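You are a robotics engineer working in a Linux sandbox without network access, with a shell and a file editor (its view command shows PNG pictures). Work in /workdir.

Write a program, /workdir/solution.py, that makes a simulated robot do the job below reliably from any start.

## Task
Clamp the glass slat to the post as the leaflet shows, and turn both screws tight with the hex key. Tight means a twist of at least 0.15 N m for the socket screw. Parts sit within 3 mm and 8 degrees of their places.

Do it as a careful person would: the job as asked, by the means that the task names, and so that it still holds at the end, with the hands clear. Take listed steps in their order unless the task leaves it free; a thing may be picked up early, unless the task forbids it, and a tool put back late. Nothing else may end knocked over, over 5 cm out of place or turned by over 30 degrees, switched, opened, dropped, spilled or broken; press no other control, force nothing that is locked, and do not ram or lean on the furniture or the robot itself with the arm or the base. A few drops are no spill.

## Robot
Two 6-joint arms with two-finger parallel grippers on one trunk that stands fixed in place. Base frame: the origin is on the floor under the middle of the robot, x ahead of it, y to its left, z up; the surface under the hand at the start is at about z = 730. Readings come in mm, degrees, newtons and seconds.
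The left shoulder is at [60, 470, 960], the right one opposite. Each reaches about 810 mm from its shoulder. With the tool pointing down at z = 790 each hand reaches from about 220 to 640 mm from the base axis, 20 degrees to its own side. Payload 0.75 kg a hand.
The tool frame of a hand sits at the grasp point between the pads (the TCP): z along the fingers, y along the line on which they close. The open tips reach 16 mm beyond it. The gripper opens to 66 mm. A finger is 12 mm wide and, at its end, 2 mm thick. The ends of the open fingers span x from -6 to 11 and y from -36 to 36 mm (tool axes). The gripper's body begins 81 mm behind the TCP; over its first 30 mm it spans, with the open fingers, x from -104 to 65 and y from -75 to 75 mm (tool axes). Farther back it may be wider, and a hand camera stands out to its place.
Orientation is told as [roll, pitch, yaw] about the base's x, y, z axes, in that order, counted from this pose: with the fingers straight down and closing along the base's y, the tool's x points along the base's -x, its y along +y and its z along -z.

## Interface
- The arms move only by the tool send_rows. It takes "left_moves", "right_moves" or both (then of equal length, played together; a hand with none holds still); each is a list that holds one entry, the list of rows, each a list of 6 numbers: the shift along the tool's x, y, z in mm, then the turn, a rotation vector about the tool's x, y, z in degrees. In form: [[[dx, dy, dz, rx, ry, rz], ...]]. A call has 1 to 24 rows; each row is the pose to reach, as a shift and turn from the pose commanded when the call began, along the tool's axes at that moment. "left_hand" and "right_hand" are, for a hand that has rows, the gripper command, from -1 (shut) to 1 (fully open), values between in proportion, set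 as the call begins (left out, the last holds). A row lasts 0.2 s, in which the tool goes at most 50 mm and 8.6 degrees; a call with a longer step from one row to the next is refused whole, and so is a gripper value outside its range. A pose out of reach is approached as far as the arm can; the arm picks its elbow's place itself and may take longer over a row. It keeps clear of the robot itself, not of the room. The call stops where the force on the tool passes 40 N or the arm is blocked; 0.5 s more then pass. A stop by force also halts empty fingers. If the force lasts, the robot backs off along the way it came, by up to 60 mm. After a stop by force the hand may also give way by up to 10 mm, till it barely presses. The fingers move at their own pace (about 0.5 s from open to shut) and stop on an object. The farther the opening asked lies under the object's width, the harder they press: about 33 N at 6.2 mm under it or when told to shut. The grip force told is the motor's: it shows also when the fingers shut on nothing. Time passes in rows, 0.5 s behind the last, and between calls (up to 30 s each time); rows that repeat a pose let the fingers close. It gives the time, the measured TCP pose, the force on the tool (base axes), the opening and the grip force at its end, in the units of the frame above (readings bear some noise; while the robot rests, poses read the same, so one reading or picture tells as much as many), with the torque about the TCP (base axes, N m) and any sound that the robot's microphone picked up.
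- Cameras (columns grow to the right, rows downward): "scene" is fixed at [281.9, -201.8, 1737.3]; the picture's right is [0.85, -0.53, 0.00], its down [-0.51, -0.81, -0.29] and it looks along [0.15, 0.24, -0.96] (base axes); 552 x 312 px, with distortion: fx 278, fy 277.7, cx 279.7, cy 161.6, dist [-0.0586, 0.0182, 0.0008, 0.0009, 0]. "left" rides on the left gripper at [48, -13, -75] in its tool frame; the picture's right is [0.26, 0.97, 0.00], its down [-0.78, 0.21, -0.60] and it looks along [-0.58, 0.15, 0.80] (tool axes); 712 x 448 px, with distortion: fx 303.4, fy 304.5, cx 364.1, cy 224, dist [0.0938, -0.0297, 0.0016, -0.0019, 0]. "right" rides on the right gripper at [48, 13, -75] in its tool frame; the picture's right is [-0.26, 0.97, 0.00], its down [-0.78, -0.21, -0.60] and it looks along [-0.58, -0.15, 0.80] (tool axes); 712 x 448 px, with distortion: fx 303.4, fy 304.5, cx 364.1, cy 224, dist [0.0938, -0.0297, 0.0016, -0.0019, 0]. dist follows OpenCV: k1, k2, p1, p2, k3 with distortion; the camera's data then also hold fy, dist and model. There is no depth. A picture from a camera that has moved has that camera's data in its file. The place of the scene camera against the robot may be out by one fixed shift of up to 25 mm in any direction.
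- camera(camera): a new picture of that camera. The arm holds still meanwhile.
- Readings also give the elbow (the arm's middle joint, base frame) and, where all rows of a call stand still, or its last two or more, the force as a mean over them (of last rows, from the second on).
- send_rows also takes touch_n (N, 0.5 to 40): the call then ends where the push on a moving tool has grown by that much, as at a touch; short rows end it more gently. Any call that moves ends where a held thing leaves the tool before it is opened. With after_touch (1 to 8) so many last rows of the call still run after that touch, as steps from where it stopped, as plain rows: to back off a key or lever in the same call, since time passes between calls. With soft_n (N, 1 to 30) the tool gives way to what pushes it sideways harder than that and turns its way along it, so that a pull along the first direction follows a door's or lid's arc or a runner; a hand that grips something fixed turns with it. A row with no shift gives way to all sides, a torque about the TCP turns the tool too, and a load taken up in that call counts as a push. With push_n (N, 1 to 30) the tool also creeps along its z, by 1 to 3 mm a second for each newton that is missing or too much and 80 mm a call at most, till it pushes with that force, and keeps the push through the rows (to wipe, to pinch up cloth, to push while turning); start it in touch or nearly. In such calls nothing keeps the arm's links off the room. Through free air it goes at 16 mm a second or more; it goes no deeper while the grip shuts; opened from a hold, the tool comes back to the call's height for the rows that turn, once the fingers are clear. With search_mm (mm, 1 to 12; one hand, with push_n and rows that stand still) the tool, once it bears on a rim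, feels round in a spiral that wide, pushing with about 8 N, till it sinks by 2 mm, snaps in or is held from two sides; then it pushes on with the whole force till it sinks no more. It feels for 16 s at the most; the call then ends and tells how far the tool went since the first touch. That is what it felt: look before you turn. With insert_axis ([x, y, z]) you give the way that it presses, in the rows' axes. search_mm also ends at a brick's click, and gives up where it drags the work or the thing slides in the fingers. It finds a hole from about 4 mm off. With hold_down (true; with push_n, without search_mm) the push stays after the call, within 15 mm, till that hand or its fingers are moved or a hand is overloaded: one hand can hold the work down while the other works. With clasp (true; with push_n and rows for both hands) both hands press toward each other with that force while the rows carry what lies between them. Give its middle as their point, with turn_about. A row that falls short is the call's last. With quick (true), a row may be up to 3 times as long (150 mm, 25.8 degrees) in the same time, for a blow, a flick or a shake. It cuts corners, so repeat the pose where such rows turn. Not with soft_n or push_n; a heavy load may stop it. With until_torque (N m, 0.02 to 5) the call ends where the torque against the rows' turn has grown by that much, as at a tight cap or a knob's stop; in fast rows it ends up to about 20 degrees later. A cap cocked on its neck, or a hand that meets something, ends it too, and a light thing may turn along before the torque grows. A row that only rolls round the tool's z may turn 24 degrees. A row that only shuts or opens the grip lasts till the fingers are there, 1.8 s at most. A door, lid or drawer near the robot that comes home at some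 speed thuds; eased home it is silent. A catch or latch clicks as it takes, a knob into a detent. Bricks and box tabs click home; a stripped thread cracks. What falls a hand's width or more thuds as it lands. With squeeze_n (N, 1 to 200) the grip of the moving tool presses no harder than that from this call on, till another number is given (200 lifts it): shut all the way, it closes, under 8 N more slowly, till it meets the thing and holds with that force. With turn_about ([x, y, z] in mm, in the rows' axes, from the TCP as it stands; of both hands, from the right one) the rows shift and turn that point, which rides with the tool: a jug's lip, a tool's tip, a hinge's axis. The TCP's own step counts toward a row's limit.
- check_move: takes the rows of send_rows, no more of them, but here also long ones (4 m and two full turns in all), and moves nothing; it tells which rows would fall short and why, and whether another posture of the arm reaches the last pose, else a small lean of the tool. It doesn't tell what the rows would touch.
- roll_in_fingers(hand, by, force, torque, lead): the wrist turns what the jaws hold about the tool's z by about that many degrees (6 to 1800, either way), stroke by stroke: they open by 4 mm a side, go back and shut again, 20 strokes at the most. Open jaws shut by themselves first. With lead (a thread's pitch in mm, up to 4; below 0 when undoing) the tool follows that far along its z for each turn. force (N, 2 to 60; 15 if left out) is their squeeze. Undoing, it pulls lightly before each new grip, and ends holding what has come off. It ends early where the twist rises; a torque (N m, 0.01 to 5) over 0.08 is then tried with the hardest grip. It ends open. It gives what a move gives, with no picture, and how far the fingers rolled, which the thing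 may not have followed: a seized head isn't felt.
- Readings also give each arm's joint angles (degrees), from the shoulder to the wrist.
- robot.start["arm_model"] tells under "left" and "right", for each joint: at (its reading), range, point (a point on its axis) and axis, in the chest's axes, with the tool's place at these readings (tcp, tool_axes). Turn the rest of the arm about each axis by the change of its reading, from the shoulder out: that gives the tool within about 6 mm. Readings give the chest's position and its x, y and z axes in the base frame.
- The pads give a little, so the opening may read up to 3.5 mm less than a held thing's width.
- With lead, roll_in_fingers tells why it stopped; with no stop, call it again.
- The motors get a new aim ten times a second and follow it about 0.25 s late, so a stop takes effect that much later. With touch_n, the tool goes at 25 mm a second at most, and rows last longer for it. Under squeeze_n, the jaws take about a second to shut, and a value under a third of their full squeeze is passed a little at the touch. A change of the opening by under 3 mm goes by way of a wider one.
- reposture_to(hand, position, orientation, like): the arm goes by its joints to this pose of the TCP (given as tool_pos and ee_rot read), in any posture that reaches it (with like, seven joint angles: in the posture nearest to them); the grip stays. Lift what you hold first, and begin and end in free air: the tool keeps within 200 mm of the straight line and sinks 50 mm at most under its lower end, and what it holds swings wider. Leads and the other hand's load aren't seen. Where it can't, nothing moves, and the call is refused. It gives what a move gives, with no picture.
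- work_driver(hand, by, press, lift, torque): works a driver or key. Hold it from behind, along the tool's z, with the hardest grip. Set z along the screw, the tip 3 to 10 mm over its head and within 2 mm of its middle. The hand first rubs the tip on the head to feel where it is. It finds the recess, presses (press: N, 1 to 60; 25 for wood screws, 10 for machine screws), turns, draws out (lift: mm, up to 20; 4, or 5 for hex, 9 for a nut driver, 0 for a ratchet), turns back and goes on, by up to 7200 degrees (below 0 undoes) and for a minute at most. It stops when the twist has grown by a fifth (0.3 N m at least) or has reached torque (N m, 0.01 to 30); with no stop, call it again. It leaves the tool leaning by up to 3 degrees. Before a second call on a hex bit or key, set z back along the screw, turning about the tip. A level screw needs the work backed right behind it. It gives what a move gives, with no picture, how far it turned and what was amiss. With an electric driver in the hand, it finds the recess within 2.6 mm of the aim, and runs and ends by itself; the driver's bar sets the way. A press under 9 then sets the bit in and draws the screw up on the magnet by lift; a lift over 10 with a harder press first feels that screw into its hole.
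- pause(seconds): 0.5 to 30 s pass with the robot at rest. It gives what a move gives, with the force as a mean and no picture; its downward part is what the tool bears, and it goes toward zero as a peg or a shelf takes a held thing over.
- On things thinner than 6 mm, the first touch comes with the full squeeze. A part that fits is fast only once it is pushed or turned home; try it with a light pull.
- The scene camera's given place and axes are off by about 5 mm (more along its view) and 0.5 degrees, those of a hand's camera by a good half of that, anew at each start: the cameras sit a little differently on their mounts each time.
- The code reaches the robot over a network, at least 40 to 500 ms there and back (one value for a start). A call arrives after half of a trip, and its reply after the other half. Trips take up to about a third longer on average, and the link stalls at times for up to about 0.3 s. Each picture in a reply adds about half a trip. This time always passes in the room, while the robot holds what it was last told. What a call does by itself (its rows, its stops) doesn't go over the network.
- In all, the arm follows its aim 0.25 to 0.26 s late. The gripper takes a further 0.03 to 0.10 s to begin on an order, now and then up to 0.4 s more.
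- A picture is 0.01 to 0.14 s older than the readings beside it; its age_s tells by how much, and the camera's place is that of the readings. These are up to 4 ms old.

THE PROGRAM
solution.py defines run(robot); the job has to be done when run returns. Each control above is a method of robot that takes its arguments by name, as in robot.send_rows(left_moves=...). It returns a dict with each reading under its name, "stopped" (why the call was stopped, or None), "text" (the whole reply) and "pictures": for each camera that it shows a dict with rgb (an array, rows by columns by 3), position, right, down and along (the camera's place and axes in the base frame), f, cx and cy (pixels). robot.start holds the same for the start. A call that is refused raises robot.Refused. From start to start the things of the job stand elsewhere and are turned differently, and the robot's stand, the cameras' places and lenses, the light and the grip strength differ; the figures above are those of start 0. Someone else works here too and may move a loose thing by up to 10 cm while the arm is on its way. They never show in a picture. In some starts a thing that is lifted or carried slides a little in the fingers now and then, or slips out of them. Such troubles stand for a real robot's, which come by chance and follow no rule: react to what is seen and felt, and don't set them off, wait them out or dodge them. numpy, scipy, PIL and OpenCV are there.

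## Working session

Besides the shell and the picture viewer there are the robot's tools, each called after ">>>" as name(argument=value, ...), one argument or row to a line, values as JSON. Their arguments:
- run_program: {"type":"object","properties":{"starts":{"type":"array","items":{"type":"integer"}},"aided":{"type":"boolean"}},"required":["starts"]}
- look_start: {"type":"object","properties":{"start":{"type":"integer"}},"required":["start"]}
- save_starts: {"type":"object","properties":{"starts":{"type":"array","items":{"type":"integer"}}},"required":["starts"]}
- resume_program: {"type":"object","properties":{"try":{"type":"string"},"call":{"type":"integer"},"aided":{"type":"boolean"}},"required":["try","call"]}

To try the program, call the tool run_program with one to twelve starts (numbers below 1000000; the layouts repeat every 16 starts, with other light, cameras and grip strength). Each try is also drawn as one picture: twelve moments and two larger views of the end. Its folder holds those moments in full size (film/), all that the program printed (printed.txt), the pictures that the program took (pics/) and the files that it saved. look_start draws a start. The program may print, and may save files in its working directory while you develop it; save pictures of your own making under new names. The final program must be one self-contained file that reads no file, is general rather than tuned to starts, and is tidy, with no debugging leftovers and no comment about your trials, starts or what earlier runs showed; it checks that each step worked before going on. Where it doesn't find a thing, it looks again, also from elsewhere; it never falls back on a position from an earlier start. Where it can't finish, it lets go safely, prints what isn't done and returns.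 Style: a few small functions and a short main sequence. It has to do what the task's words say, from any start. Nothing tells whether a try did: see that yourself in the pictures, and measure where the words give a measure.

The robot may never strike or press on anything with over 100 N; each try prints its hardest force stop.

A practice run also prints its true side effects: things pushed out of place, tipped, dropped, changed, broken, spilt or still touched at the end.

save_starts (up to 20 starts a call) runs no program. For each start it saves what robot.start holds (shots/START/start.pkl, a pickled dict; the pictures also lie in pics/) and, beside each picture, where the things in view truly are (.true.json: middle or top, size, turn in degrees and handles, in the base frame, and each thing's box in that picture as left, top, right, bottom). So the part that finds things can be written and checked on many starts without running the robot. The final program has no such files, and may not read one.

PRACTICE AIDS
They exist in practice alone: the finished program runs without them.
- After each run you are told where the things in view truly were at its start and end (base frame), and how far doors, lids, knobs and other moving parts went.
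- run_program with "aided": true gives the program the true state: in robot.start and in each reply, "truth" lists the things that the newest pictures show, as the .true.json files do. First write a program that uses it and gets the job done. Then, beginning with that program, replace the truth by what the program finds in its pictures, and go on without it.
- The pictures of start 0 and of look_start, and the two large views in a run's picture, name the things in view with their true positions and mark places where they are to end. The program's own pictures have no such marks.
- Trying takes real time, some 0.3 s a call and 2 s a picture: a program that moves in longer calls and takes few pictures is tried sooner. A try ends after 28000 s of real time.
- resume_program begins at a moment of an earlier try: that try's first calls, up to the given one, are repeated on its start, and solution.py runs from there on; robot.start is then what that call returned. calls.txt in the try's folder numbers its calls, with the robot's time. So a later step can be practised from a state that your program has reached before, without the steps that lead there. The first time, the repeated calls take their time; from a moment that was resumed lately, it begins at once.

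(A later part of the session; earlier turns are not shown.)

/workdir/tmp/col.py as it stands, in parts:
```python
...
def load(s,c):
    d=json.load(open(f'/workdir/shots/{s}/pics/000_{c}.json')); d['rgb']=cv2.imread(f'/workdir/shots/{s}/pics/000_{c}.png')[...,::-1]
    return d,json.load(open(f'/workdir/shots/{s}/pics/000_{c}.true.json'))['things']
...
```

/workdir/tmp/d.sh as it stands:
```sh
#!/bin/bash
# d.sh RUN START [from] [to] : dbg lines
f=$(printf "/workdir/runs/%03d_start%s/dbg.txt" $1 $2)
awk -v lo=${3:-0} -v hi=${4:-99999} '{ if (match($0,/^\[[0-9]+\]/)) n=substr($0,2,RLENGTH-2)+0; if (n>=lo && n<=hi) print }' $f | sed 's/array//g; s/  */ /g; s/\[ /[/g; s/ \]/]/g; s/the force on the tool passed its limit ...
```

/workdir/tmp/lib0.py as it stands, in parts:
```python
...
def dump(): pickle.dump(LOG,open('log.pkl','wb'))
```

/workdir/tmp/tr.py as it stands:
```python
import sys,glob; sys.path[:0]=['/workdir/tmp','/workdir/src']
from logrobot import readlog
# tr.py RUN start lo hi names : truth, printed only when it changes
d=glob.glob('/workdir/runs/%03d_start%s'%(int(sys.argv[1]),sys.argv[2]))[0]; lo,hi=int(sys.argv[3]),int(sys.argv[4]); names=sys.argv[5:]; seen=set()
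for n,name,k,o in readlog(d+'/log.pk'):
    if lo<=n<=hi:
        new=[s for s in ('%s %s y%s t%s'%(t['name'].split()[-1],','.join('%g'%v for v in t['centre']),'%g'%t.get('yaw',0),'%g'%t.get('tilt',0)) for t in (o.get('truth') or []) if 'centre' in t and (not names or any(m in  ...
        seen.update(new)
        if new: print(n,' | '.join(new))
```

```bash
cd /workdir; W=130 tmp/d.sh 52 1028 552 690 | grep -v -E "refit (cover|jig|post)" | head -70; python3 tmp/tr.py 52 1028 552 690 screw | cut -c1-130 | head -40
```

```text
[553] refit screw 0.84 [0.94 2.45 0. -0.34]
[555] refit screw 0.83 [0.07 0.04 -0. 0.04]
[558] reach screw [0. 1.26 0.3 0.02 -0.14 -0.3]
[560] width 11.9 13
[561] gripped 0.38 [0.86 -0.01 0.01 0. -0.06 0.] [2.16 -0.01 -0.8]
[562] lift [-0.05 -0.09 -0.58 0.09 -0.37 -0.28]
[565] hold screw 0.63 0.71 11.9 [-0.99 0.21 0.25 -0.29 -1.77 -0.02]
[567] hold screw 0.64 0.64 11.9 [0.17 0.05 0.01 -0.16 0.17 -0.01]
[569] hold screw 0.5 0.5 11.9 [-0.34 -0.07 0.02 -0.06 -0.53 -0.01]
[572] hover [-0.71 -0.15 -1.4 0.17 0.2 0.23]
[573] feel 2.2 [-0.68 -0.22 -2.94 0.16 -0.1 0.25] [-1. 0.9 13.7]
[574] feel 3.2 [2.29 0.47 0.48 0.21 -1.03 -0.12] [-0.7 0.2 13.3]
[576] feel 4.4 [0.06 0.87 2.31 0.02 -0.51 0.14] [2. -0.2 15.2]
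[577] feel 0 [2.71 -0.31 6.56 -0.13 -1.51 0.07] [1.1 0.1 9.9]
[578] hold screw 0.18 0.33 11.4 [-1.08 0.38 -4.66 0.1 -3.37 0.17]
[580] home [1.12 0.7 -10.4 0.19 0.08 -0.] [-6.7 -0.1 20.2]
[582] home [0.55 1.07 -10.19 0.19 0.18 -0.01] [-10.8 1.3 21.7]
[586] hold screw 0.1 0.22 9.6 [-11.73 0.07 -0.46 -0. -17.3 0.26]
[588] hold screw 0.22 0.22 9.5 [0. -0.12 0. -0. 0.02 -0.02]
[590] hold screw 0.24 0.24 9.5 [0.15 -0.28 0. 0.03 0.3 -0.04]
[592] hover [0.04 -0.35 0.65 -0.14 0.07 0.01]
[593] feel 2.2 [0.46 -0.61 6.67 -0.29 -0.6 0.39] [-2.4 0.8 1.7]
[594] hold screw 0.21 0.21 9.5 [-0.08 -0.05 -0.02 -0.04 0.13 -0.02]
[596] home [-4.5 -0.11 -10.43 0.05 1.09 0.24] [0.8 -0.6 18.9]
[598] home [-4.68 0.08 -10.34 0.14 1.17 -0.17] [2.1 0. 18.2]
[602] hold screw 0.2 0.26 9.4 [-9.29 -0.21 0.74 -0.02 -18.86 -0.11]
[604] hold screw 0.22 0.36 9.4 [-5.5 -0.21 1.37 -0.03 -12.88 0.07]
[606] hold screw 0.2 0.2 9.4 [0.04 -0.22 0.01 0.03 0.04 -0.05]
[610] hover [-1.74 -0.22 0.48 0.04 0.02 0.07]
[611] feel 2.2 [2.4 -1.21 5.6 -0.3 -0.76 0.21] [0.4 0.4 2.9]
[612] hold screw 0.18 0.18 9.4 [-0.04 -0.16 -0.01 -0.01 -0.01 -0.05]
[614] home [2.01 -0.62 -7.67 -0.04 -0.38 -0.06] [9.8 -0.3 17.9]
[616] home [-1.5 -0.62 -5.88 0.07 0.62 -0.27] [6. 0. 16.5]
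[618] home [-1.15 -0.38 -5.51 0.17 0.53 -0.09] [-0.4 0.3 14.7]
[622] hold screw 0.22 0.37 9.2 [6.53 -0.02 0.73 0.12 13.67 -0.1]
[624] hold screw 0.36 0.36 9.2 [0.4 0.34 -0.01 -0.21 0.47 0.03]
[626] hold screw 0.38 0.38 9.2 [-0.05 -0.08 -0. 0.05 0.01 -0.01]
[630] hover [0.76 0.46 1.97 -0.21 -0.14 -0.09]
[632] feel 2.2 [2.98 1.06 7.75 -0.17 -1.24 0.02] [-7.8 1.6 -0.3]
[633] hold screw 0.35 0.35 9.2 [-0.03 -0.15 -0. 0.01 0.01 -0.03]
[635] home [-2.42 0.54 -3.48 0.02 0.47 -0.08] [8.8 -1.3 13.4]
[637] home [-3.74 0.13 -2.83 0.13 0.87 -0.12] [4.3 -1. 12.1]
[639] home [-1.42 0.1 -2.82 0.12 0.3 0.32] [3.7 -0.3 12.]
[641] thread [0.26 0.48 -1.8] [0.1 0.6 11.5]
[643] thread [2.3 0.18 2.47] [2.9 0.1 10.9]
[645] open 33.8 [-4.4 1.1 2.5] [519.12 410.56 816.65]
[646] off [0.94 1.47 0.84 0.12 -0.33 0.14]
[647] refit screw 0.21 [-0.02 -0.02 0. 0. -0. -0.01]
[649] refit screw 0.23 [0.06 0.35 0. -0. 0. -0.]
[651] refit screw 0.26 [0.03 -0.01 -0. 0. 0. 0.]
[651] MISHAP the screw is not at its place
[653] open 65.4 [1.5 0.3 2.7] [506.24 426.37 857.64]
[654] off [-1.53 0.98 -2.76 0.03 0.39 0.09]
[658] refit screw 0.33 [2.33 5.42 0.01 0.]
[660] find screw 0 0.54 [509.36 411.86 803.3]
[662] close 0.55 [509.18 411.13 803.29] -178 83 0.66 0.71
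[664] refit screw 0.61 [-0.15 0.51 -0. -1.38]
[666] refit screw 0.52 [0.53 0.2 -0. 0.26]
[668] reach screw [-0.65 1. -0.66 -0.09 0.09 0.32]
[670] width 11.9 13
[671] gripped 0.34 [0.68 -0.02 0.04 0. 0.09 -0.01] [1.3 -0.02 0.82]
[672] lift [-0.7 -0.12 -0.81 0.2 0.27 -0.3]
[676] hold screw 0.43 0.43 11.8 [-0.04 0.05 -0.06 -0.03 0.09 0.14]
[680] home [-0.42 -2.46 0.18 -0.07 0.08 -0.44] [-4.4 -5.7 5.6]
[682] open 37.2 [-3.9 -4.6 7.4] [347.71 736.91 759.11]
[683] off [-0.09 -2.28 -0.34 -0.02 -0.14 -0.32]
[683] MISHAP no grip serves to fit the screw
[685] open 63.9 [0.2 -1.6 2.] [346.95 737.75 803.25]
[686] off [-1.1 -0.79 -3.11 -0.12 0.43 0.15]
[690] refit screw 0.63 [-1.57 0.44 -0. 0.5]
552 screw 515,293,791 y-7 t0 | screw 304,104,759 y134 t0
559 screw 304,104,759 y136 t1
562 screw 305,104,784 y136 t1
563 screw 305,104,807 y136 t2
564 screw 452,358,862 y-164 t2
566 screw 516,413,843 y-164 t1
568 screw 515,416,823 y-164 t1
570 screw 519,417,817 y-164 t1
571 screw 519,416,817 y-164 t1
572 screw 518,416,817 y-164 t1
573 screw 517,416,816 y-164 t1
574 screw 516,415,816 y-161 t7
575 screw 517,415,816 y-161 t4
577 screw 516,415,816 y-165 t14
579 screw 515,293,791 y-8 t0 | screw 516,415,815 y-165 t16
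580 screw 516,415,815 y-165 t17
582 screw 517,415,815 y-165 t16
583 screw 518,414,834 y-165 t16
584 screw 517,414,861 y-165 t16
585 screw 451,354,868 y-165 t16
587 screw 518,418,857 y-165 t16
589 screw 520,414,833 y-165 t16
591 screw 521,414,828 y-165 t16
592 screw 521,415,826 y-165 t16
593 screw 520,415,818 y-165 t16
595 screw 522,415,816 y-165 t10
596 screw 522,415,816 y-165 t8
599 screw 524,415,836 y-164 t8
600 screw 525,415,862 y-165 t8
601 screw 448,354,867 y-165 t7
603 screw 519,416,858 y-165 t7
605 screw 520,415,838 y-165 t6
606 screw 520,415,838 y-165 t7
607 screw 523,416,830 y-165 t6
608 screw 516,416,826 y-164 t7
609 screw 522,416,828 y-165 t6
611 screw 518,417,822 y-165 t7
612 screw 518,417,821 y-165 t7
613 screw 516,417,816 y-164 t12
614 screw 516,416,816 y-164 t13
```

```bash
cd /workdir; W=130 tmp/d.sh 52 1028 440 572 | grep -E "refit cover|fitted cover" | head -20; cat > tmp/hov.py <<'E'
import sys,glob,pickle,numpy as np
np.set_printoptions(suppress=True,precision=1,linewidth=200)
rows=[]
for run in sys.argv[1:]:
  for d in sorted(glob.glob('/workdir/runs/%03d_start*'%int(run))):
    st=glob.glob(d+'/state_*_covers.pkl')
    if not st: continue
    first=int(st[0].split('state_')[1][:4]); f=open(d+'/log.pk','rb'); TR={}
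    while True:
        try: n,name,k,o=pickle.load(f)
        except EOFError: break
        if n>=first and o.get('truth'): TR[n]=o['truth']
    what=None; cur=None; dz=0; cz=[]
    for l in open(d+'/dbg.txt'):
        w=l.replace('[',' ').replace(']',' ').split()
        if len(w)<3 or not w[0].isdigit(): continue
        n=int(w[0])
        if w[1]=='fitted' and w[2]=='cover': cz.append(float(w[5]))
        if n<first: continue
        if w[1]=='reach': what=w[2]; cur=None; dz=0; tries=0
        if w[1]=='refit' and w[2]=='cover' and float(w[3])>.37: dz+=float(w[6])
        if what=='screw' and w[1]=='hover' and tries==0:
            tries=1; m=np.array(w[2:5],float); sc=[t for t in TR.get(n,[]) if 'screw' in t['name'] and t['centre'][2]>805]
            if sc: cur=dict(s=d[14:],m=m,c=np.array(sc[0]['centre']),tilt=sc[0]['tilt'],dz=dz,feels=[],cz=cz.pop(0) if cz else 0)
        if cur and w[1]=='feel': cur['feels'].append((float(w[5]),float(w[11])))
        if cur and w[1]=='rolled':
            sc=[t for k in range(n,n+6) for t in TR.get(k,[]) if 'screw' in t['name'] and abs(t['centre'][1]-cur['c'][1])<10]
            if sc:
                e=cur['c']-np.r_[sc[0]['centre'][:2],819]+cur['m']; rows.append([*e,cur['dz'],cur['cz'],cur['feels'][0][1],len(cur['feels'])])
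                print(cur['s'],'err',e,'tilt',cur['tilt'],'cover dz %.1f %.1f'%(cur['cz'],cur['dz']),np.array(cur['feels']).T.tolist()[1][:1],len(cur['feels']))
            cur=None
R=np.array(rows); print(R.mean(0),R.std(0)); print(np.round(np.corrcoef(np.c_[R,R[:,3]+R[:,4]].T)*10))
E
python3 tmp/hov.py 46 52 | tail -58
```

```text
[442] refit cover 0.74 [-0.5 0.17 -1.06 0. -0. -0.06]
[442] fitted cover [-0.5 0.17 -1.06 0. -0. -0.06]
[444] refit cover 0.73 [-3.25 -1.3 6.18 -1.39]
[446] refit cover 0.69 [0.06 0.09 1.86 0.13]
[470] refit cover 0.77 [-1.9 -0.55 -1.4 0. -0. -0.27]
[470] fitted cover [-1.9 -0.55 -1.4 0. -0. -0.27]
[491] refit cover 0.7 [-0.12 -0.18 0.64 -0.49]
[493] refit cover 0.74 [0.34 -0.03 0.2 0.16]
[567] refit cover 0.73 [-0.13 0.44 0.2 0.04]
[569] refit cover 0.67 [0.1 -0.17 -0.49 -0.21]
046_start52 err [ 2.3  0.7 -0.9] tilt 1 cover dz -1.5 1.0 [6.0] 2
046_start52 err [ 1.2 -0.1 -3.1] tilt 1 cover dz -0.1 -1.2 [2.1] 1
046_start56 err [ 1.2  0.8 -1.2] tilt 1 cover dz -0.9 0.5 [1.5] 1
046_start56 err [ 2.3 -0.9 -2.8] tilt 2 cover dz -1.6 0.8 [2.2] 1
046_start69 err [-1.6 -1.1 -1.9] tilt 1 cover dz -1.2 -0.4 [2.2] 1
046_start69 err [-3.1  0.1 -1.1] tilt 2 cover dz -1.6 0.5 [2.6] 1
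046_start70 err [ 1.4 -0.5  0.7] tilt 1 cover dz -1.0 0.9 [0.9] 1
046_start70 err [ 1.3 -0.8 -0.3] tilt 1 cover dz -1.2 0.0 [6.0] 2
046_start71 err [ 0.8 -0.8  0. ] tilt 0 cover dz -1.3 0.9 [1.2] 1
046_start71 err [ 3.2 -0.6 -1.6] tilt 0 cover dz -1.4 -0.5 [0.3] 1
046_start72 err [ 0.2 -1.1 -2.6] tilt 1 cover dz -1.2 -0.8 [0.9] 1
046_start72 err [ 0.5 -1.9 -1.6] tilt 1 cover dz 0.3 -0.8 [0.3] 1
046_start73 err [0.5 0.5 0.1] tilt 0 cover dz -0.8 -0.1 [1.3] 1
046_start73 err [-0.8  0.8 -0.6] tilt 1 cover dz -0.9 -0.2 [2.5] 1
046_start74 err [-0.8  0.  -1. ] tilt 1 cover dz -1.5 1.0 [0.3] 1
046_start74 err [ 0.7 -0.6 -1.2] tilt 3 cover dz -1.1 -0.4 [1.1] 1
046_start75 err [ 0.4  0.2 -0.7] tilt 0 cover dz -1.8 1.8 [1.9] 1
046_start75 err [ 0.7 -0.3 -0.9] tilt 0 cover dz -1.2 0.3 [1.5] 1
046_start76 err [-0.1  0.5 -0.7] tilt 1 cover dz 0.1 0.7 [2.3] 1
046_start76 err [ 2.2 -0.3 -4.2] tilt 2 cover dz -1.0 0.4 [1.6] 1
046_start78 err [0.3 0.2 0.5] tilt 1 cover dz -1.0 1.0 [3.1] 3
046_start78 err [ 0.6 -2.2 -1.1] tilt 1 cover dz 1.0 -2.9 [1.7] 1
052_start1001 err [-1.9  0.2 -0.8] tilt 0 cover dz -1.1 0.0 [6.6] 2
052_start1001 err [-2.5 -1.  -0. ] tilt 0 cover dz -1.4 0.2 [4.7] 3
052_start1003 err [-0.2  1.6  4. ] tilt 1 cover dz -0.2 3.5 [0.9] 1
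052_start1003 err [0.8 1.2 1.2] tilt 2 cover dz 0.4 -0.6 [8.6] 5
052_start1004 err [ 1.9  1.2 -1.6] tilt 5 cover dz -2.1 1.6 [9.9] 5
052_start1004 err [ 0.9 -0.5 -2. ] tilt 1 cover dz -0.9 0.6 [2.6] 1
052_start1028 err [ 2.1  0.2 -1.4] tilt 4 cover dz -1.1 0.8 [4.3] 3
052_start1028 err [-2.9 -1.5 -0.3] tilt 1 cover dz 0.0 -0.3 [2.4] 1
052_start1036 err [ 1.9  0.3 -1.6] tilt 1 cover dz -2.1 1.5 [2.3] 1
052_start1036 err [ 1.9  0.  -1.9] tilt 1 cover dz -1.3 1.1 [5.6] 3
052_start1046 err [ 1.5 -0.5 -1.3] tilt 1 cover dz 1.6 -3.4 [1.5] 1
052_start1046 err [ 0.8 -0.6 -0.8] tilt 4 cover dz -1.3 -0.1 [2.2] 1
052_start1056 err [-0.3 -0.1 -0.2] tilt 0 cover dz -0.3 -0.2 [1.5] 1
052_start1056 err [ 0.5 -1.2 -0.5] tilt 0 cover dz 0.2 -1.2 [-0.2] 1
052_start1067 err [ 1.2 -0.9 -1. ] tilt 3 cover dz -1.1 0.0 [0.4] 1
052_start1083 err [ 1.2 -0.5  0. ] tilt 1 cover dz -1.4 1.1 [1.6] 1
052_start1088 err [-0.6 -0.4 -0.2] tilt 1 cover dz -0.8 -0.3 [1.5] 1
052_start1088 err [-0.9 -0.3  1.2] tilt 1 cover dz 2.4 0.5 [0.7] 1
052_start1095 err [ 1.5 -0.2  0.1] tilt 9 cover dz -0.3 -0.6 [6.0] 7
052_start1096 err [ 2.3 -0.  -2.7] tilt 0 cover dz -1.8 -0.1 [0.5] 1
052_start1096 err [-0.   0.9 -2.5] tilt 0 cover dz -0.8 -0.4 [1.6] 1
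[ 0.5 -0.2 -0.9  0.1 -0.8  2.5  1.6] [1.4 0.8 1.3 1.1 0.9 2.3 1.3]
[[10.  1. -3.  0. -2.  1.  2. -1.]
 [ 1. 10.  3.  5. -2.  4.  3.  4.]
 [-3.  3. 10.  3.  3.  1.  2.  6.]
 [ 0.  5.  3. 10. -5.  1.  1.  6.]
 [-2. -2.  3. -5. 10. -2. -0.  3.]
 [ 1.  4.  1.  1. -2. 10.  8. -0.]
 [ 2.  3.  2.  1. -0.  8. 10.  0.]
 [-1.  4.  6.  6.  3. -0.  0. 10.]]
```

```bash
cd /workdir; cat > tmp/ff.py <<'E'
import sys,glob,numpy as np,collections
R=collections.defaultdict(list)
for run in sys.argv[1:]:
  for d in sorted(glob.glob('/workdir/runs/%03d_start*'%int(run))):
    what=None; cur=None; phase='stow'; tight=0
    def end():
        global cur
        if cur and cur['f']: R[cur['k']].append(cur)
        cur=None
    for l in open(d+'/dbg.txt'):
        w=l.replace('[',' ').replace(']',' ').split()
        if len(w)<3 or not w[0].isdigit(): continue
        if w[1]=='MARK' and w[2]=='slid': phase=''
        if w[1]=='reach': what=w[2]; tight=0
        if w[1]=='t' and float(w[4])>=.3: tight+=1
        if w[1]=='hover': end(); cur=dict(k=phase+str(what)+('back' if tight>=2 else ''),f=[],s=d[14:],n=w[0],hz=float(w[4]))
        elif w[1]=='feel' and cur: cur['f'].append((float(w[2]),float(w[5]),float(w[11])))
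    end()
for k,v in R.items():
    lim={'key':1.5,'cover':1.75}.get(k,3.5); rim=[c for c in v if len(c['f'])>1]
    print(k,len(v),'on rim',len(rim))
    for lo,hi in((-9,3),(3,5),(5,7),(7,9),(9,11),(11,40)):
        x=[c for c in rim if lo<=c['f'][0][2]<hi]
        if x: print(f'    {lo}..{hi} N: n {len(x)} ok {sum(c["f"][-1][1]>lim for c in x)} first {sum(c["f"][1][1]>lim for c in x)} z0 {np.mean([c["f"][0][1] for c in x]):.1f}')
E
python3 tmp/ff.py 42 43 44 46 52
```

```text
stowscrew 98 on rim 63
    -9..3 N: n 28 ok 23 first 19 z0 2.7
    3..5 N: n 19 ok 19 first 17 z0 3.0
    5..7 N: n 4 ok 3 first 0 z0 -0.8
    7..9 N: n 1 ok 1 first 0 z0 -0.6
    9..11 N: n 3 ok 2 first 0 z0 -1.0
    11..40 N: n 8 ok 8 first 1 z0 -1.0
post 46 on rim 9
    -9..3 N: n 1 ok 1 first 1 z0 3.8
    3..5 N: n 1 ok 1 first 1 z0 4.7
    5..7 N: n 1 ok 1 first 1 z0 4.6
    7..9 N: n 1 ok 1 first 1 z0 0.9
    9..11 N: n 2 ok 2 first 2 z0 4.2
    11..40 N: n 3 ok 3 first 1 z0 1.3
pin 95 on rim 70
    -9..3 N: n 12 ok 12 first 7 z0 2.2
    3..5 N: n 17 ok 17 first 13 z0 1.8
    5..7 N: n 7 ok 7 first 6 z0 0.7
    7..9 N: n 15 ok 15 first 6 z0 -0.2
    9..11 N: n 11 ok 11 first 10 z0 0.4
    11..40 N: n 8 ok 8 first 7 z0 -0.5
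pad 122 on rim 74
    -9..3 N: n 22 ok 22 first 19 z0 2.6
    3..5 N: n 9 ok 8 first 5 z0 0.6
    5..7 N: n 30 ok 27 first 19 z0 0.3
    7..9 N: n 11 ok 8 first 6 z0 0.1
    9..11 N: n 2 ok 0 first 0 z0 0.1
glass 71 on rim 34
    -9..3 N: n 5 ok 4 first 4 z0 3.1
    3..5 N: n 7 ok 4 first 3 z0 1.3
    5..7 N: n 10 ok 2 first 1 z0 0.2
    7..9 N: n 3 ok 0 first 0 z0 0.4
    9..11 N: n 8 ok 0 first 0 z0 0.7
    11..40 N: n 1 ok 0 first 0 z0 0.2
cover 91 on rim 23
    3..5 N: n 2 ok 2 first 2 z0 0.8
    5..7 N: n 9 ok 8 first 6 z0 0.8
    7..9 N: n 6 ok 6 first 3 z0 0.9
    9..11 N: n 4 ok 2 first 1 z0 0.8
    11..40 N: n 2 ok 2 first 0 z0 0.2
screw 99 on rim 33
    -9..3 N: n 12 ok 12 first 10 z0 3.2
    3..5 N: n 4 ok 4 first 2 z0 -0.2
    5..7 N: n 9 ok 8 first 3 z0 -0.3
    7..9 N: n 4 ok 4 first 1 z0 0.5
    9..11 N: n 2 ok 1 first 0 z0 -1.4
    11..40 N: n 2 ok 2 first 0 z0 -2.2
key 249 on rim 182
    -9..3 N: n 16 ok 16 first 12 z0 1.8
    3..5 N: n 27 ok 21 first 15 z0 0.6
    5..7 N: n 34 ok 24 first 14 z0 0.2
    7..9 N: n 36 ok 27 first 16 z0 0.5
    9..11 N: n 27 ok 24 first 12 z0 0.4
    11..40 N: n 42 ok 29 first 15 z0 -0.7
keyback 57 on rim 26
    -9..3 N: n 3 ok 2 first 2 z0 1.7
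    3..5 N: n 2 ok 0 first 0 z0 0.8
    5..7 N: n 7 ok 5 first 3 z0 -0.3
    7..9 N: n 2 ok 0 first 0 z0 -0.5
    9..11 N: n 5 ok 1 first 1 z0 -0.4
    11..40 N: n 7 ok 2 first 0 z0 -2.8
stowkey 4 on rim 2
    5..7 N: n 1 ok 1 first 1 z0 2.8
    11..40 N: n 1 ok 1 first 0 z0 1.5
```

```bash
cd /workdir; cat > tmp/fold.py <<'E'
import sys,glob,pickle,numpy as np
rows=[]
for run in sys.argv[1:]:
  for d in sorted(glob.glob('/workdir/runs/%03d_start*'%int(run))):
    what=None; cur=None; A=[]; phase='stow'
    for l in open(d+'/dbg.txt'):
        w=l.replace('[',' ').replace(']',' ').split()
        if len(w)<3 or not w[0].isdigit(): continue
        if w[1]=='MARK' and w[2]=='slid': phase='fit'
        if w[1]=='reach': what=w[2]; cur=None
        if w[1]=='hover' and what=='screw': cur=dict(k=phase,f=[],n=int(w[0]),hz=float(w[4]),h=[]); A.append(cur)
        elif w[1]=='feel' and cur: cur['f'].append((int(w[0]),float(w[5]),float(w[11])))
        elif w[1]=='home' and cur: cur['h'].append(float(w[4]))
    A=[c for c in A if len(c['f'])>1 and c['f'][0][1]<1.2]
    if not A: continue
    f=open(d+'/log.pk','rb'); TR={}; need={k for c in A for k in (c['n'],*[x[0] for x in c['f']])}
    while True:
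        try: n,name,k,o=pickle.load(f)
        except EOFError: break
        if n in need and o.get('truth'):
            p=np.array(o[('right' if A[0]['k']=='stow' and n<260 else 'left')+'_tool_pos']); sc=[t for t in o['truth'] if 'screw' in t['name']]
            if sc: TR[n]=min(sc,key=lambda t:np.linalg.norm(t['centre']-p))['tilt']
    for c in A: rows.append((c['f'][0][2],c['k'],d[14:],c['hz'],[x[1:] for x in c['f']][:5],TR.get(c['n']),[TR.get(x[0]) for x in c['f']],c['h'][-1:]))
for r in sorted(rows): print(*r)
E
python3 tmp/fold.py 42 43 44 46 52 | cut -c1-170
```

```text
1.7 fit 042_start39 1.88 [(0.47, 1.7), (3.42, 1.8), (4.53, 0.9), (5.34, 1.2)] 1 [1, 1, 1, 1] [1.71]
1.7 stow 044_start50 0.81 [(0.06, 1.7), (0.35, 2.4), (0.83, 1.4), (1.83, 1.5)] 1 [1, 2, 1, 1] []
1.8 stow 052_start1095 0.78 [(-1.43, 1.8), (0.92, 0.1), (0.48, 2.7), (1.19, 1.9)] 1 [1, 1, 2, 1] []
2.0 stow 044_start51 0.44 [(0.44, 2.0), (2.68, 2.4), (5.19, 2.0)] 1 [1, 2, 4] [0.34]
2.3 stow 042_start34 0.86 [(-0.94, 2.3), (0.72, 2.1), (1.2, 1.5), (1.6, 1.1)] 2 [2, 0, 1, 1] []
2.3 stow 042_start39 0.28 [(-0.53, 2.3), (0.98, 0.9), (1.28, 1.9), (2.28, 1.0)] 0 [1, 2, 1, 1] []
2.8 stow 042_start42 0.77 [(0.29, 2.8), (1.56, 1.3), (1.94, 1.3), (3.38, 2.7)] 2 [2, 3, 1, 2] [1.01]
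2.8 stow 046_start71 0.04 [(0.73, 2.8), (2.23, 2.8), (4.01, 3.0), (5.89, 2.0)] 0 [0, 2, 1, 2] [-0.06]
3.0 stow 042_start32 1.23 [(0.32, 3.0), (2.02, 2.2), (2.92, 1.8), (4.52, 2.3)] 1 [1, 1, 1, 4] [0.43]
3.0 stow 052_start1036 1.5 [(0.58, 3.0), (4.53, 2.9), (5.29, 1.5)] 1 [1, 3, 0] [1.13]
3.1 fit 046_start78 1.54 [(-0.08, 3.1), (4.25, 1.7), (7.12, 1.6)] 1 [1, 1, 1] [-0.02]
3.3 stow 046_start56 1.19 [(0.6, 3.3), (4.8, 1.2)] 1 [1, 2] [0.35]
3.7 stow 044_start53 -1.37 [(0.41, 3.7), (2.37, 3.2), (4.46, 3.3), (7.12, 2.5)] 3 [3, 2, 3, 3] [0.85]
4.1 fit 042_start39 1.41 [(-0.2, 4.1), (2.91, 1.3), (4.39, 2.2), (6.4, 1.5)] 0 [0, 1, 1, 1] [-0.52]
4.3 fit 052_start1028 0.57 [(-1.12, 4.3), (3.7, 1.8), (5.85, 1.7)] 4 [4, 5, 5] [-0.03]
4.7 fit 052_start1001 0.99 [(0.49, 4.7), (1.17, 7.0), (5.37, 1.1)] 0 [1, 5, 4] [0.64]
5.6 fit 052_start1036 -1.85 [(-1.55, 5.6), (-0.9, 5.1), (6.54, 0.3)] 1 [1, 5, 1] [0.49]
5.7 fit 042_start36 -0.98 [(-1.67, 5.7), (-1.3, 5.7), (-0.83, 5.8), (3.0, 0.4)] 2 [2, 1, 1, 4] [-0.42]
5.7 stow 044_start48 -0.03 [(-1.04, 5.7), (2.25, 2.4), (4.9, 2.1)] 1 [1, 1, 0] [0.32]
5.8 fit 044_start47 -0.3 [(0.01, 5.8), (0.08, 5.6), (5.19, 2.1)] 0 [0, 1, 2] [1.5]
5.9 stow 042_start35 -0.15 [(-0.62, 5.9), (2.77, 2.3), (4.16, 3.1), (6.67, 2.8)] 1 [1, 1, 1, 1] [0.06]
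5.9 stow 042_start35 0.82 [(-0.95, 5.9), (3.04, 1.3), (3.78, 2.6), (5.95, 2.6)] 1 [1, 3, 1, 2] [0.64]
6.0 fit 046_start52 0.11 [(-0.97, 6.0), (5.2, 0.3)] 1 [1, 2] [0.32]
6.0 fit 046_start70 -1.31 [(0.15, 6.0), (4.87, 0.4)] 1 [1, 1] [-0.67]
6.0 fit 052_start1095 0.07 [(1.18, 6.0), (1.95, 9.9), (2.93, 12.4), (5.75, 9.0)] 9 [8, 9, 9, 15] [-13.05]
6.3 fit 044_start48 -1.17 [(0.95, 6.3), (1.48, 11.0), (2.67, 12.6), (4.0, 15.2)] 9 [8, 9, 13, 10] [-15.63]
6.6 fit 052_start1001 1.24 [(-0.03, 6.6), (5.11, 0.3)] 0 [0, 1] [-0.17]
6.8 stow 042_start36 0.65 [(-0.63, 6.8), (1.91, 0.8), (2.06, 2.6), (3.11, 1.8)] 1 [1, 1, 3, 2] [0.6]
6.9 fit 044_start47 -0.58 [(-0.39, 6.9), (-0.35, 5.5), (5.6, 2.1)] 0 [1, 1, 0] [-0.44]
7.1 stow 044_start48 0.18 [(-0.6, 7.1), (3.28, 3.6), (4.87, 0.9)] 1 [2, 2, 2] [0.32]
7.3 fit 044_start55 -0.32 [(-0.95, 7.3), (5.17, 2.2)] 0 [0, 1] [0.25]
7.6 fit 042_start43 0.94 [(0.63, 7.6), (1.53, 9.8), (4.35, 7.5), (10.63, 3.7)] 14 [16, 15, 31, 52] [2.11]
8.8 fit 042_start37 0.22 [(0.06, 8.8), (0.41, 12.5), (7.56, 2.1)] 3 [3, 2, 8] [0.8]
9.9 fit 044_start44 0.94 [(-1.07, 9.9), (-0.86, 7.0), (0.07, 8.8), (6.23, 1.4)] 5 [4, 4, 6, 9] [0.69]
9.9 fit 052_start1004 0.45 [(-1.74, 9.9), (-1.21, 11.6), (0.05, 9.9), (1.91, 12.5)] 5 [6, 6, 6, 6] []
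9.9 stow 044_start49 0.34 [(-1.52, 9.9), (-1.3, 9.0), (-0.52, 8.1), (2.86, 2.7)] 1 [0, 1, 6, 1] []
10.4 stow 046_start69 0.72 [(-0.97, 10.4), (-0.66, 9.9), (4.16, 2.8), (6.93, 0.5)] 0 [0, 1, 2, 1] [0.66]
10.8 stow 046_start70 -0.32 [(-0.52, 10.8), (-0.26, 10.6), (0.44, 9.4), (5.84, 1.1)] 1 [1, 3, 5, 6] [2.04]
11.2 stow 052_start1083 0.25 [(-1.33, 11.2), (-0.22, 12.6), (4.98, 3.7)] 0 [1, 6, 3] [1.77]
12.2 stow 046_start76 0.11 [(-1.49, 12.2), (-0.05, 11.2), (4.69, 3.2), (7.19, 2.7)] 1 [1, 8, 2, 2] [2.0]
12.8 fit 044_start50 0.51 [(-1.39, 12.8), (-0.39, 11.9), (0.02, 9.7), (7.02, 0.8)] 0 [0, 6, 4, 3] [1.18]
12.8 stow 046_start75 0.5 [(-1.18, 12.8), (1.06, 11.9), (5.88, 1.4)] 1 [0, 7, 5] [2.5]
12.8 stow 052_start1036 -0.11 [(-0.1, 12.8), (1.86, 15.6), (5.03, 8.7)] 0 [3, 7, 8] [-4.22]
13.4 stow 042_start34 0.03 [(0.38, 13.4), (4.45, 1.2), (8.75, 1.9)] 1 [6, 9, 5] [2.88]
13.4 stow 052_start1095 -0.1 [(-1.01, 13.4), (-0.07, 11.4), (0.83, 9.0), (4.84, 2.4)] 1 [1, 2, 5, 2] [1.95]
13.7 fit 052_start1028 -1.4 [(-2.94, 13.7), (0.48, 13.3), (2.31, 15.2), (6.56, 9.9)] 1 [1, 7, 4, 14] [-10.19]
14.6 stow 046_start74 -0.42 [(-1.0, 14.6), (-0.47, 10.1), (0.38, 7.4), (4.52, 2.5)] 0 [0, 1, 4, 3] [1.85]
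15.8 stow 044_start49 -0.9 [(-2.55, 15.8), (-1.75, 12.2), (-0.77, 12.0), (3.77, 1.6)] 1 [2, 0, 3, 1] [1.31]
```

```bash
cd /workdir; cat > tmp/prs.py <<'E'
import sys,glob,pickle,numpy as np
from scipy.spatial.transform import Rotation as Ro
np.set_printoptions(suppress=True,precision=2,linewidth=200)
rows=[]
for run in sys.argv[1:]:
  for d in sorted(glob.glob('/workdir/runs/%03d_start*'%int(run))):
    what=None; A={}; phase='right'; h=None
    for l in open(d+'/dbg.txt'):
        w=l.replace('[',' ').replace(']',' ').split()
        if len(w)<3 or not w[0].isdigit(): continue
        if w[1]=='MARK' and w[2]=='slid': phase='left'
        if w[1]=='reach': what=w[2]
        if w[1]=='hover': h=int(w[0]); hz=float(w[4])
        if w[1]=='feel' and h is not None: A[h+1]=(what,phase,hz,float(w[5]),int(w[0])-h); h=None
    f=open(d+'/log.pk','rb'); prev=None
    while True:
        try: n,name,k,o=pickle.load(f)
        except EOFError: break
        if n in A and name=='send_rows':
            what,s,hz,z0,cnt=A[n]; R=Ro.from_euler('xyz',o[s+'_ee_rot'],degrees=True).as_matrix()@np.diag([-1,1,-1])
            cmd=R@np.array(k[s+'_moves'][0][-1][:3]); act=np.subtract(o[s+'_tool_pos'],prev[s+'_tool_pos']); p=np.array(o[s+'_tool_pos']); lever=np.hypot(p[0]-60,abs(p[1])-470 if (p[1]>0)==(s=='left') else 470+abs(p[1]))
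            rows.append((what,s,lever,prev[s+'_force'][2],o[s+'_force'][2],-cmd[2],-act[2],hz,z0))
        if name=='send_rows': prev=o
pickle.dump(rows,open('tmp/prs.pk','wb'))
for s in('left','right'):
  for what in('screw','pin','pad','glass','cover','key','post'):
    M=np.array([r[2:] for r in rows if r[:2]==(what,s)])
    if len(M)<5: continue
    lever,f0,f1,c,a,hz,z0=M.T; x=np.degrees((c-a)/lever)/lever*450; A=np.c_[x,np.ones(len(x))]; co=np.linalg.lstsq(A,f1-f0,rcond=None)[0]; free=z0>3
    print(s,what,len(M),'lever %.0f'%lever.mean(),'N/deg@450',co,'res %.2f'%np.std(A@co-(f1-f0)),'f0',np.percentile(f0,[5,25,50,75,95]),'free f1',np.percentile(f1[free],[5,50,95]) if free.any() else '', 'rim f1',np.percentile(f1[z0<1.2],[5,50,95]) if (z0<1.2).any() else '')
for r in sorted([r for r in rows if r[0]=='screw' and r[8]<1.2],key=lambda r:r[4]): print(r[1],np.array(r[2:]))
E
python3 tmp/prs.py 44 46 52
```

```text
left screw 76 lever 472 N/deg@450 [2.68 0.23] res 1.93 f0 [-3.4  -2.23 -0.45  1.95  3.3 ] free f1 [0.59 1.7  2.81] rim f1 [ 4.    6.15 13.03]
left pin 73 lever 446 N/deg@450 [2.54 2.86] res 2.63 f0 [-4.54 -2.6   0.    1.9   2.88] free f1 [2.02 3.1  7.53] rim f1 [ 2.23  7.85 13.77]
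left pad 76 lever 445 N/deg@450 [3.21 0.51] res 2.04 f0 [-4.3  -3.32 -1.9   0.93  2.32] free f1 [0.67 1.75 3.19] rim f1 [2.88 6.3  8.57]
left glass 36 lever 424 N/deg@450 [ 2.9 -0.1] res 1.44 f0 [-6.3  -5.67 -1.35  0.12  0.75] free f1 [-1.48  0.2   1.5 ] rim f1 [3.61 6.4  6.58]
left cover 69 lever 466 N/deg@450 [2.69 2.09] res 1.88 f0 [-4.66 -0.6   0.5   1.1   1.86] free f1 [1.19 3.35 5.6 ] rim f1 [5.8  7.15 9.54]
left key 216 lever 492 N/deg@450 [1.27 3.88] res 3.07 f0 [-3.73 -1.9   0.65  2.5   8.22] free f1 [-1.4  1.8  7.3] rim f1 [ 2.29  7.7  16.86]
left post 35 lever 499 N/deg@450 [2.36 3.97] res 3.14 f0 [-10.68  -9.15  -6.2   -4.3   -2.27] free f1 [-2.75  0.8   7.08] rim f1 [ 8.46  9.85 11.25]
right screw 74 lever 374 N/deg@450 [2.91 0.62] res 2.42 f0 [-4.3  -3.08 -0.3   2.45  3.9 ] free f1 [1.36 2.8  4.04] rim f1 [ 1.79  9.9  14.72]
right [329.55  -5.3    1.7   12.75   1.2    0.81   0.06]
right [330.76  -5.8    1.8   12.9   -0.2    0.78  -1.43]
right [416.08  -3.1    2.    18.8    2.     0.44   0.44]
right [346.8   -4.5    2.8   14.55   2.7    0.04   0.73]
right [353.52  -3.3    3.    13.69   1.1    1.5    0.58]
left [485.34  -3.4    3.1   22.84   0.4    1.54  -0.08]
right [398.22  -3.6    3.3   16.82   1.4    1.19   0.6 ]
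right [418.49  -3.     3.7   17.3    3.8   -1.37   0.41]
left [493.92  -2.5    4.3   13.58   0.2    0.57  -1.12]
left [461.59  -1.9    4.7   17.46   1.6    0.99   0.49]
left [447.88  -3.4    5.6   23.23   2.3   -1.85  -1.55]
right [364.18  -3.9    5.7   15.63   1.    -0.03  -1.04]
left [503.6    0.7    5.8    9.12   2.3   -0.3    0.01]
left [493.74   0.7    6.     9.75   0.9    0.11  -0.97]
left [464.19  -0.3    6.     9.84   3.5   -1.31   0.15]
left [446.88  -1.3    6.    13.82   3.1    0.07   1.18]
left [493.96  -1.     6.3   19.94   4.2   -1.17   0.95]
left [493.86  -2.8    6.6   18.85   0.7    1.24  -0.03]
left [476.34   1.     6.9    8.9    2.2   -0.58  -0.39]
right [376.12  -3.4    7.1   16.16   1.2    0.18  -0.6 ]
left [480.55  -0.5    7.3   16.23   1.4   -0.32  -0.95]
left [479.59   2.6    9.9    7.41  -0.     0.94  -1.07]
right [351.98  -4.1    9.9   13.7    0.1    0.34  -1.52]
left [483.87   0.4    9.9   19.07  -0.2    0.45  -1.74]
right [405.04   1.9   10.4    6.44   0.3    0.72  -0.97]
right [434.86   3.9   10.8    7.83   1.8   -0.32  -0.52]
right [368.77   2.7   11.2   10.97   0.4    0.25  -1.33]
right [366.96  -3.8   12.2   15.52   0.4    0.11  -1.49]
left [456.61   5.    12.8   11.06   0.1    0.51  -1.39]
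right [367.56   4.8   12.8    7.07   0.3    0.5   -1.18]
right [365.77   5.7   12.8    6.42   2.    -0.11  -0.1 ]
right [348.53   2.3   13.4    6.12   1.1   -0.1   -1.01]
left [465.55   5.1   13.7    9.47   0.5   -1.4   -2.94]
right [352.22   2.5   14.6    6.44   1.4   -0.42  -1.  ]
right [354.56   5.1   15.8    6.88   0.3   -0.9   -2.55]
```

```bash
cd /workdir && ls && wc -l src/*.py
```

```text
bak
pics
runs
shots
solution.py
src
start0
tmp
   72 src/a_geometry.py
  292 src/b_vision.py
  106 src/c_shapes.py
  213 src/d_arm.py
   15 src/devtools.py
  124 src/e_bench.py
  297 src/f_things.py
  366 src/g_handle.py
  133 src/h_board.py
  244 src/i_job.py
 1862 total
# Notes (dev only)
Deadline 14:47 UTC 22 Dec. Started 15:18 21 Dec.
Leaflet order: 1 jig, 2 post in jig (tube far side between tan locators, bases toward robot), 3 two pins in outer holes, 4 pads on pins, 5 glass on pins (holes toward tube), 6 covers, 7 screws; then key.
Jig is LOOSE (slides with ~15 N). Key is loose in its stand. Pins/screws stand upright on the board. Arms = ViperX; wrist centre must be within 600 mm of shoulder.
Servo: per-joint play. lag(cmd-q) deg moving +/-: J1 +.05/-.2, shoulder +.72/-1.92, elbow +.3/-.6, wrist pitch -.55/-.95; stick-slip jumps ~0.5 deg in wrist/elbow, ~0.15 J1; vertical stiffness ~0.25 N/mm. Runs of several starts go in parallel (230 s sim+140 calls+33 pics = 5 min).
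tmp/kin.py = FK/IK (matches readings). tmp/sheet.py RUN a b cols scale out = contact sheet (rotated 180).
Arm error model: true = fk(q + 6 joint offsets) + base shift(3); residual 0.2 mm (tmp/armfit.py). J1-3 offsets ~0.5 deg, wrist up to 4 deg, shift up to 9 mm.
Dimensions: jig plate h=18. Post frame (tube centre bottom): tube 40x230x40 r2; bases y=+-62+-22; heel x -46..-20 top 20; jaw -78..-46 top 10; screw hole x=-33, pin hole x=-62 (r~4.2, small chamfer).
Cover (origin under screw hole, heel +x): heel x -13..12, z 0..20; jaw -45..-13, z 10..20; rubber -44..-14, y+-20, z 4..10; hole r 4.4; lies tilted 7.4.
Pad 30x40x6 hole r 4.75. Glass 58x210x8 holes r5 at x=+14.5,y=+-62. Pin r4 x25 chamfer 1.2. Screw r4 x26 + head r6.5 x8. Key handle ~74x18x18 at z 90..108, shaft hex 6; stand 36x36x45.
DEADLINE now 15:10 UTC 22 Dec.
Lag model (deg): -a*lever/100 + (b + c*lever/100)*sign; a=[0,.3,.13,.68,.27,0] b=[.18,.11,.53,.16,.3,.24] c=[0,.22,0..]. Landing scatter 0.5 mm (vertical moves) to 1.3 mm. Force reading = contact + sign-of-motion friction (radial +-8 N), z is clean.
```

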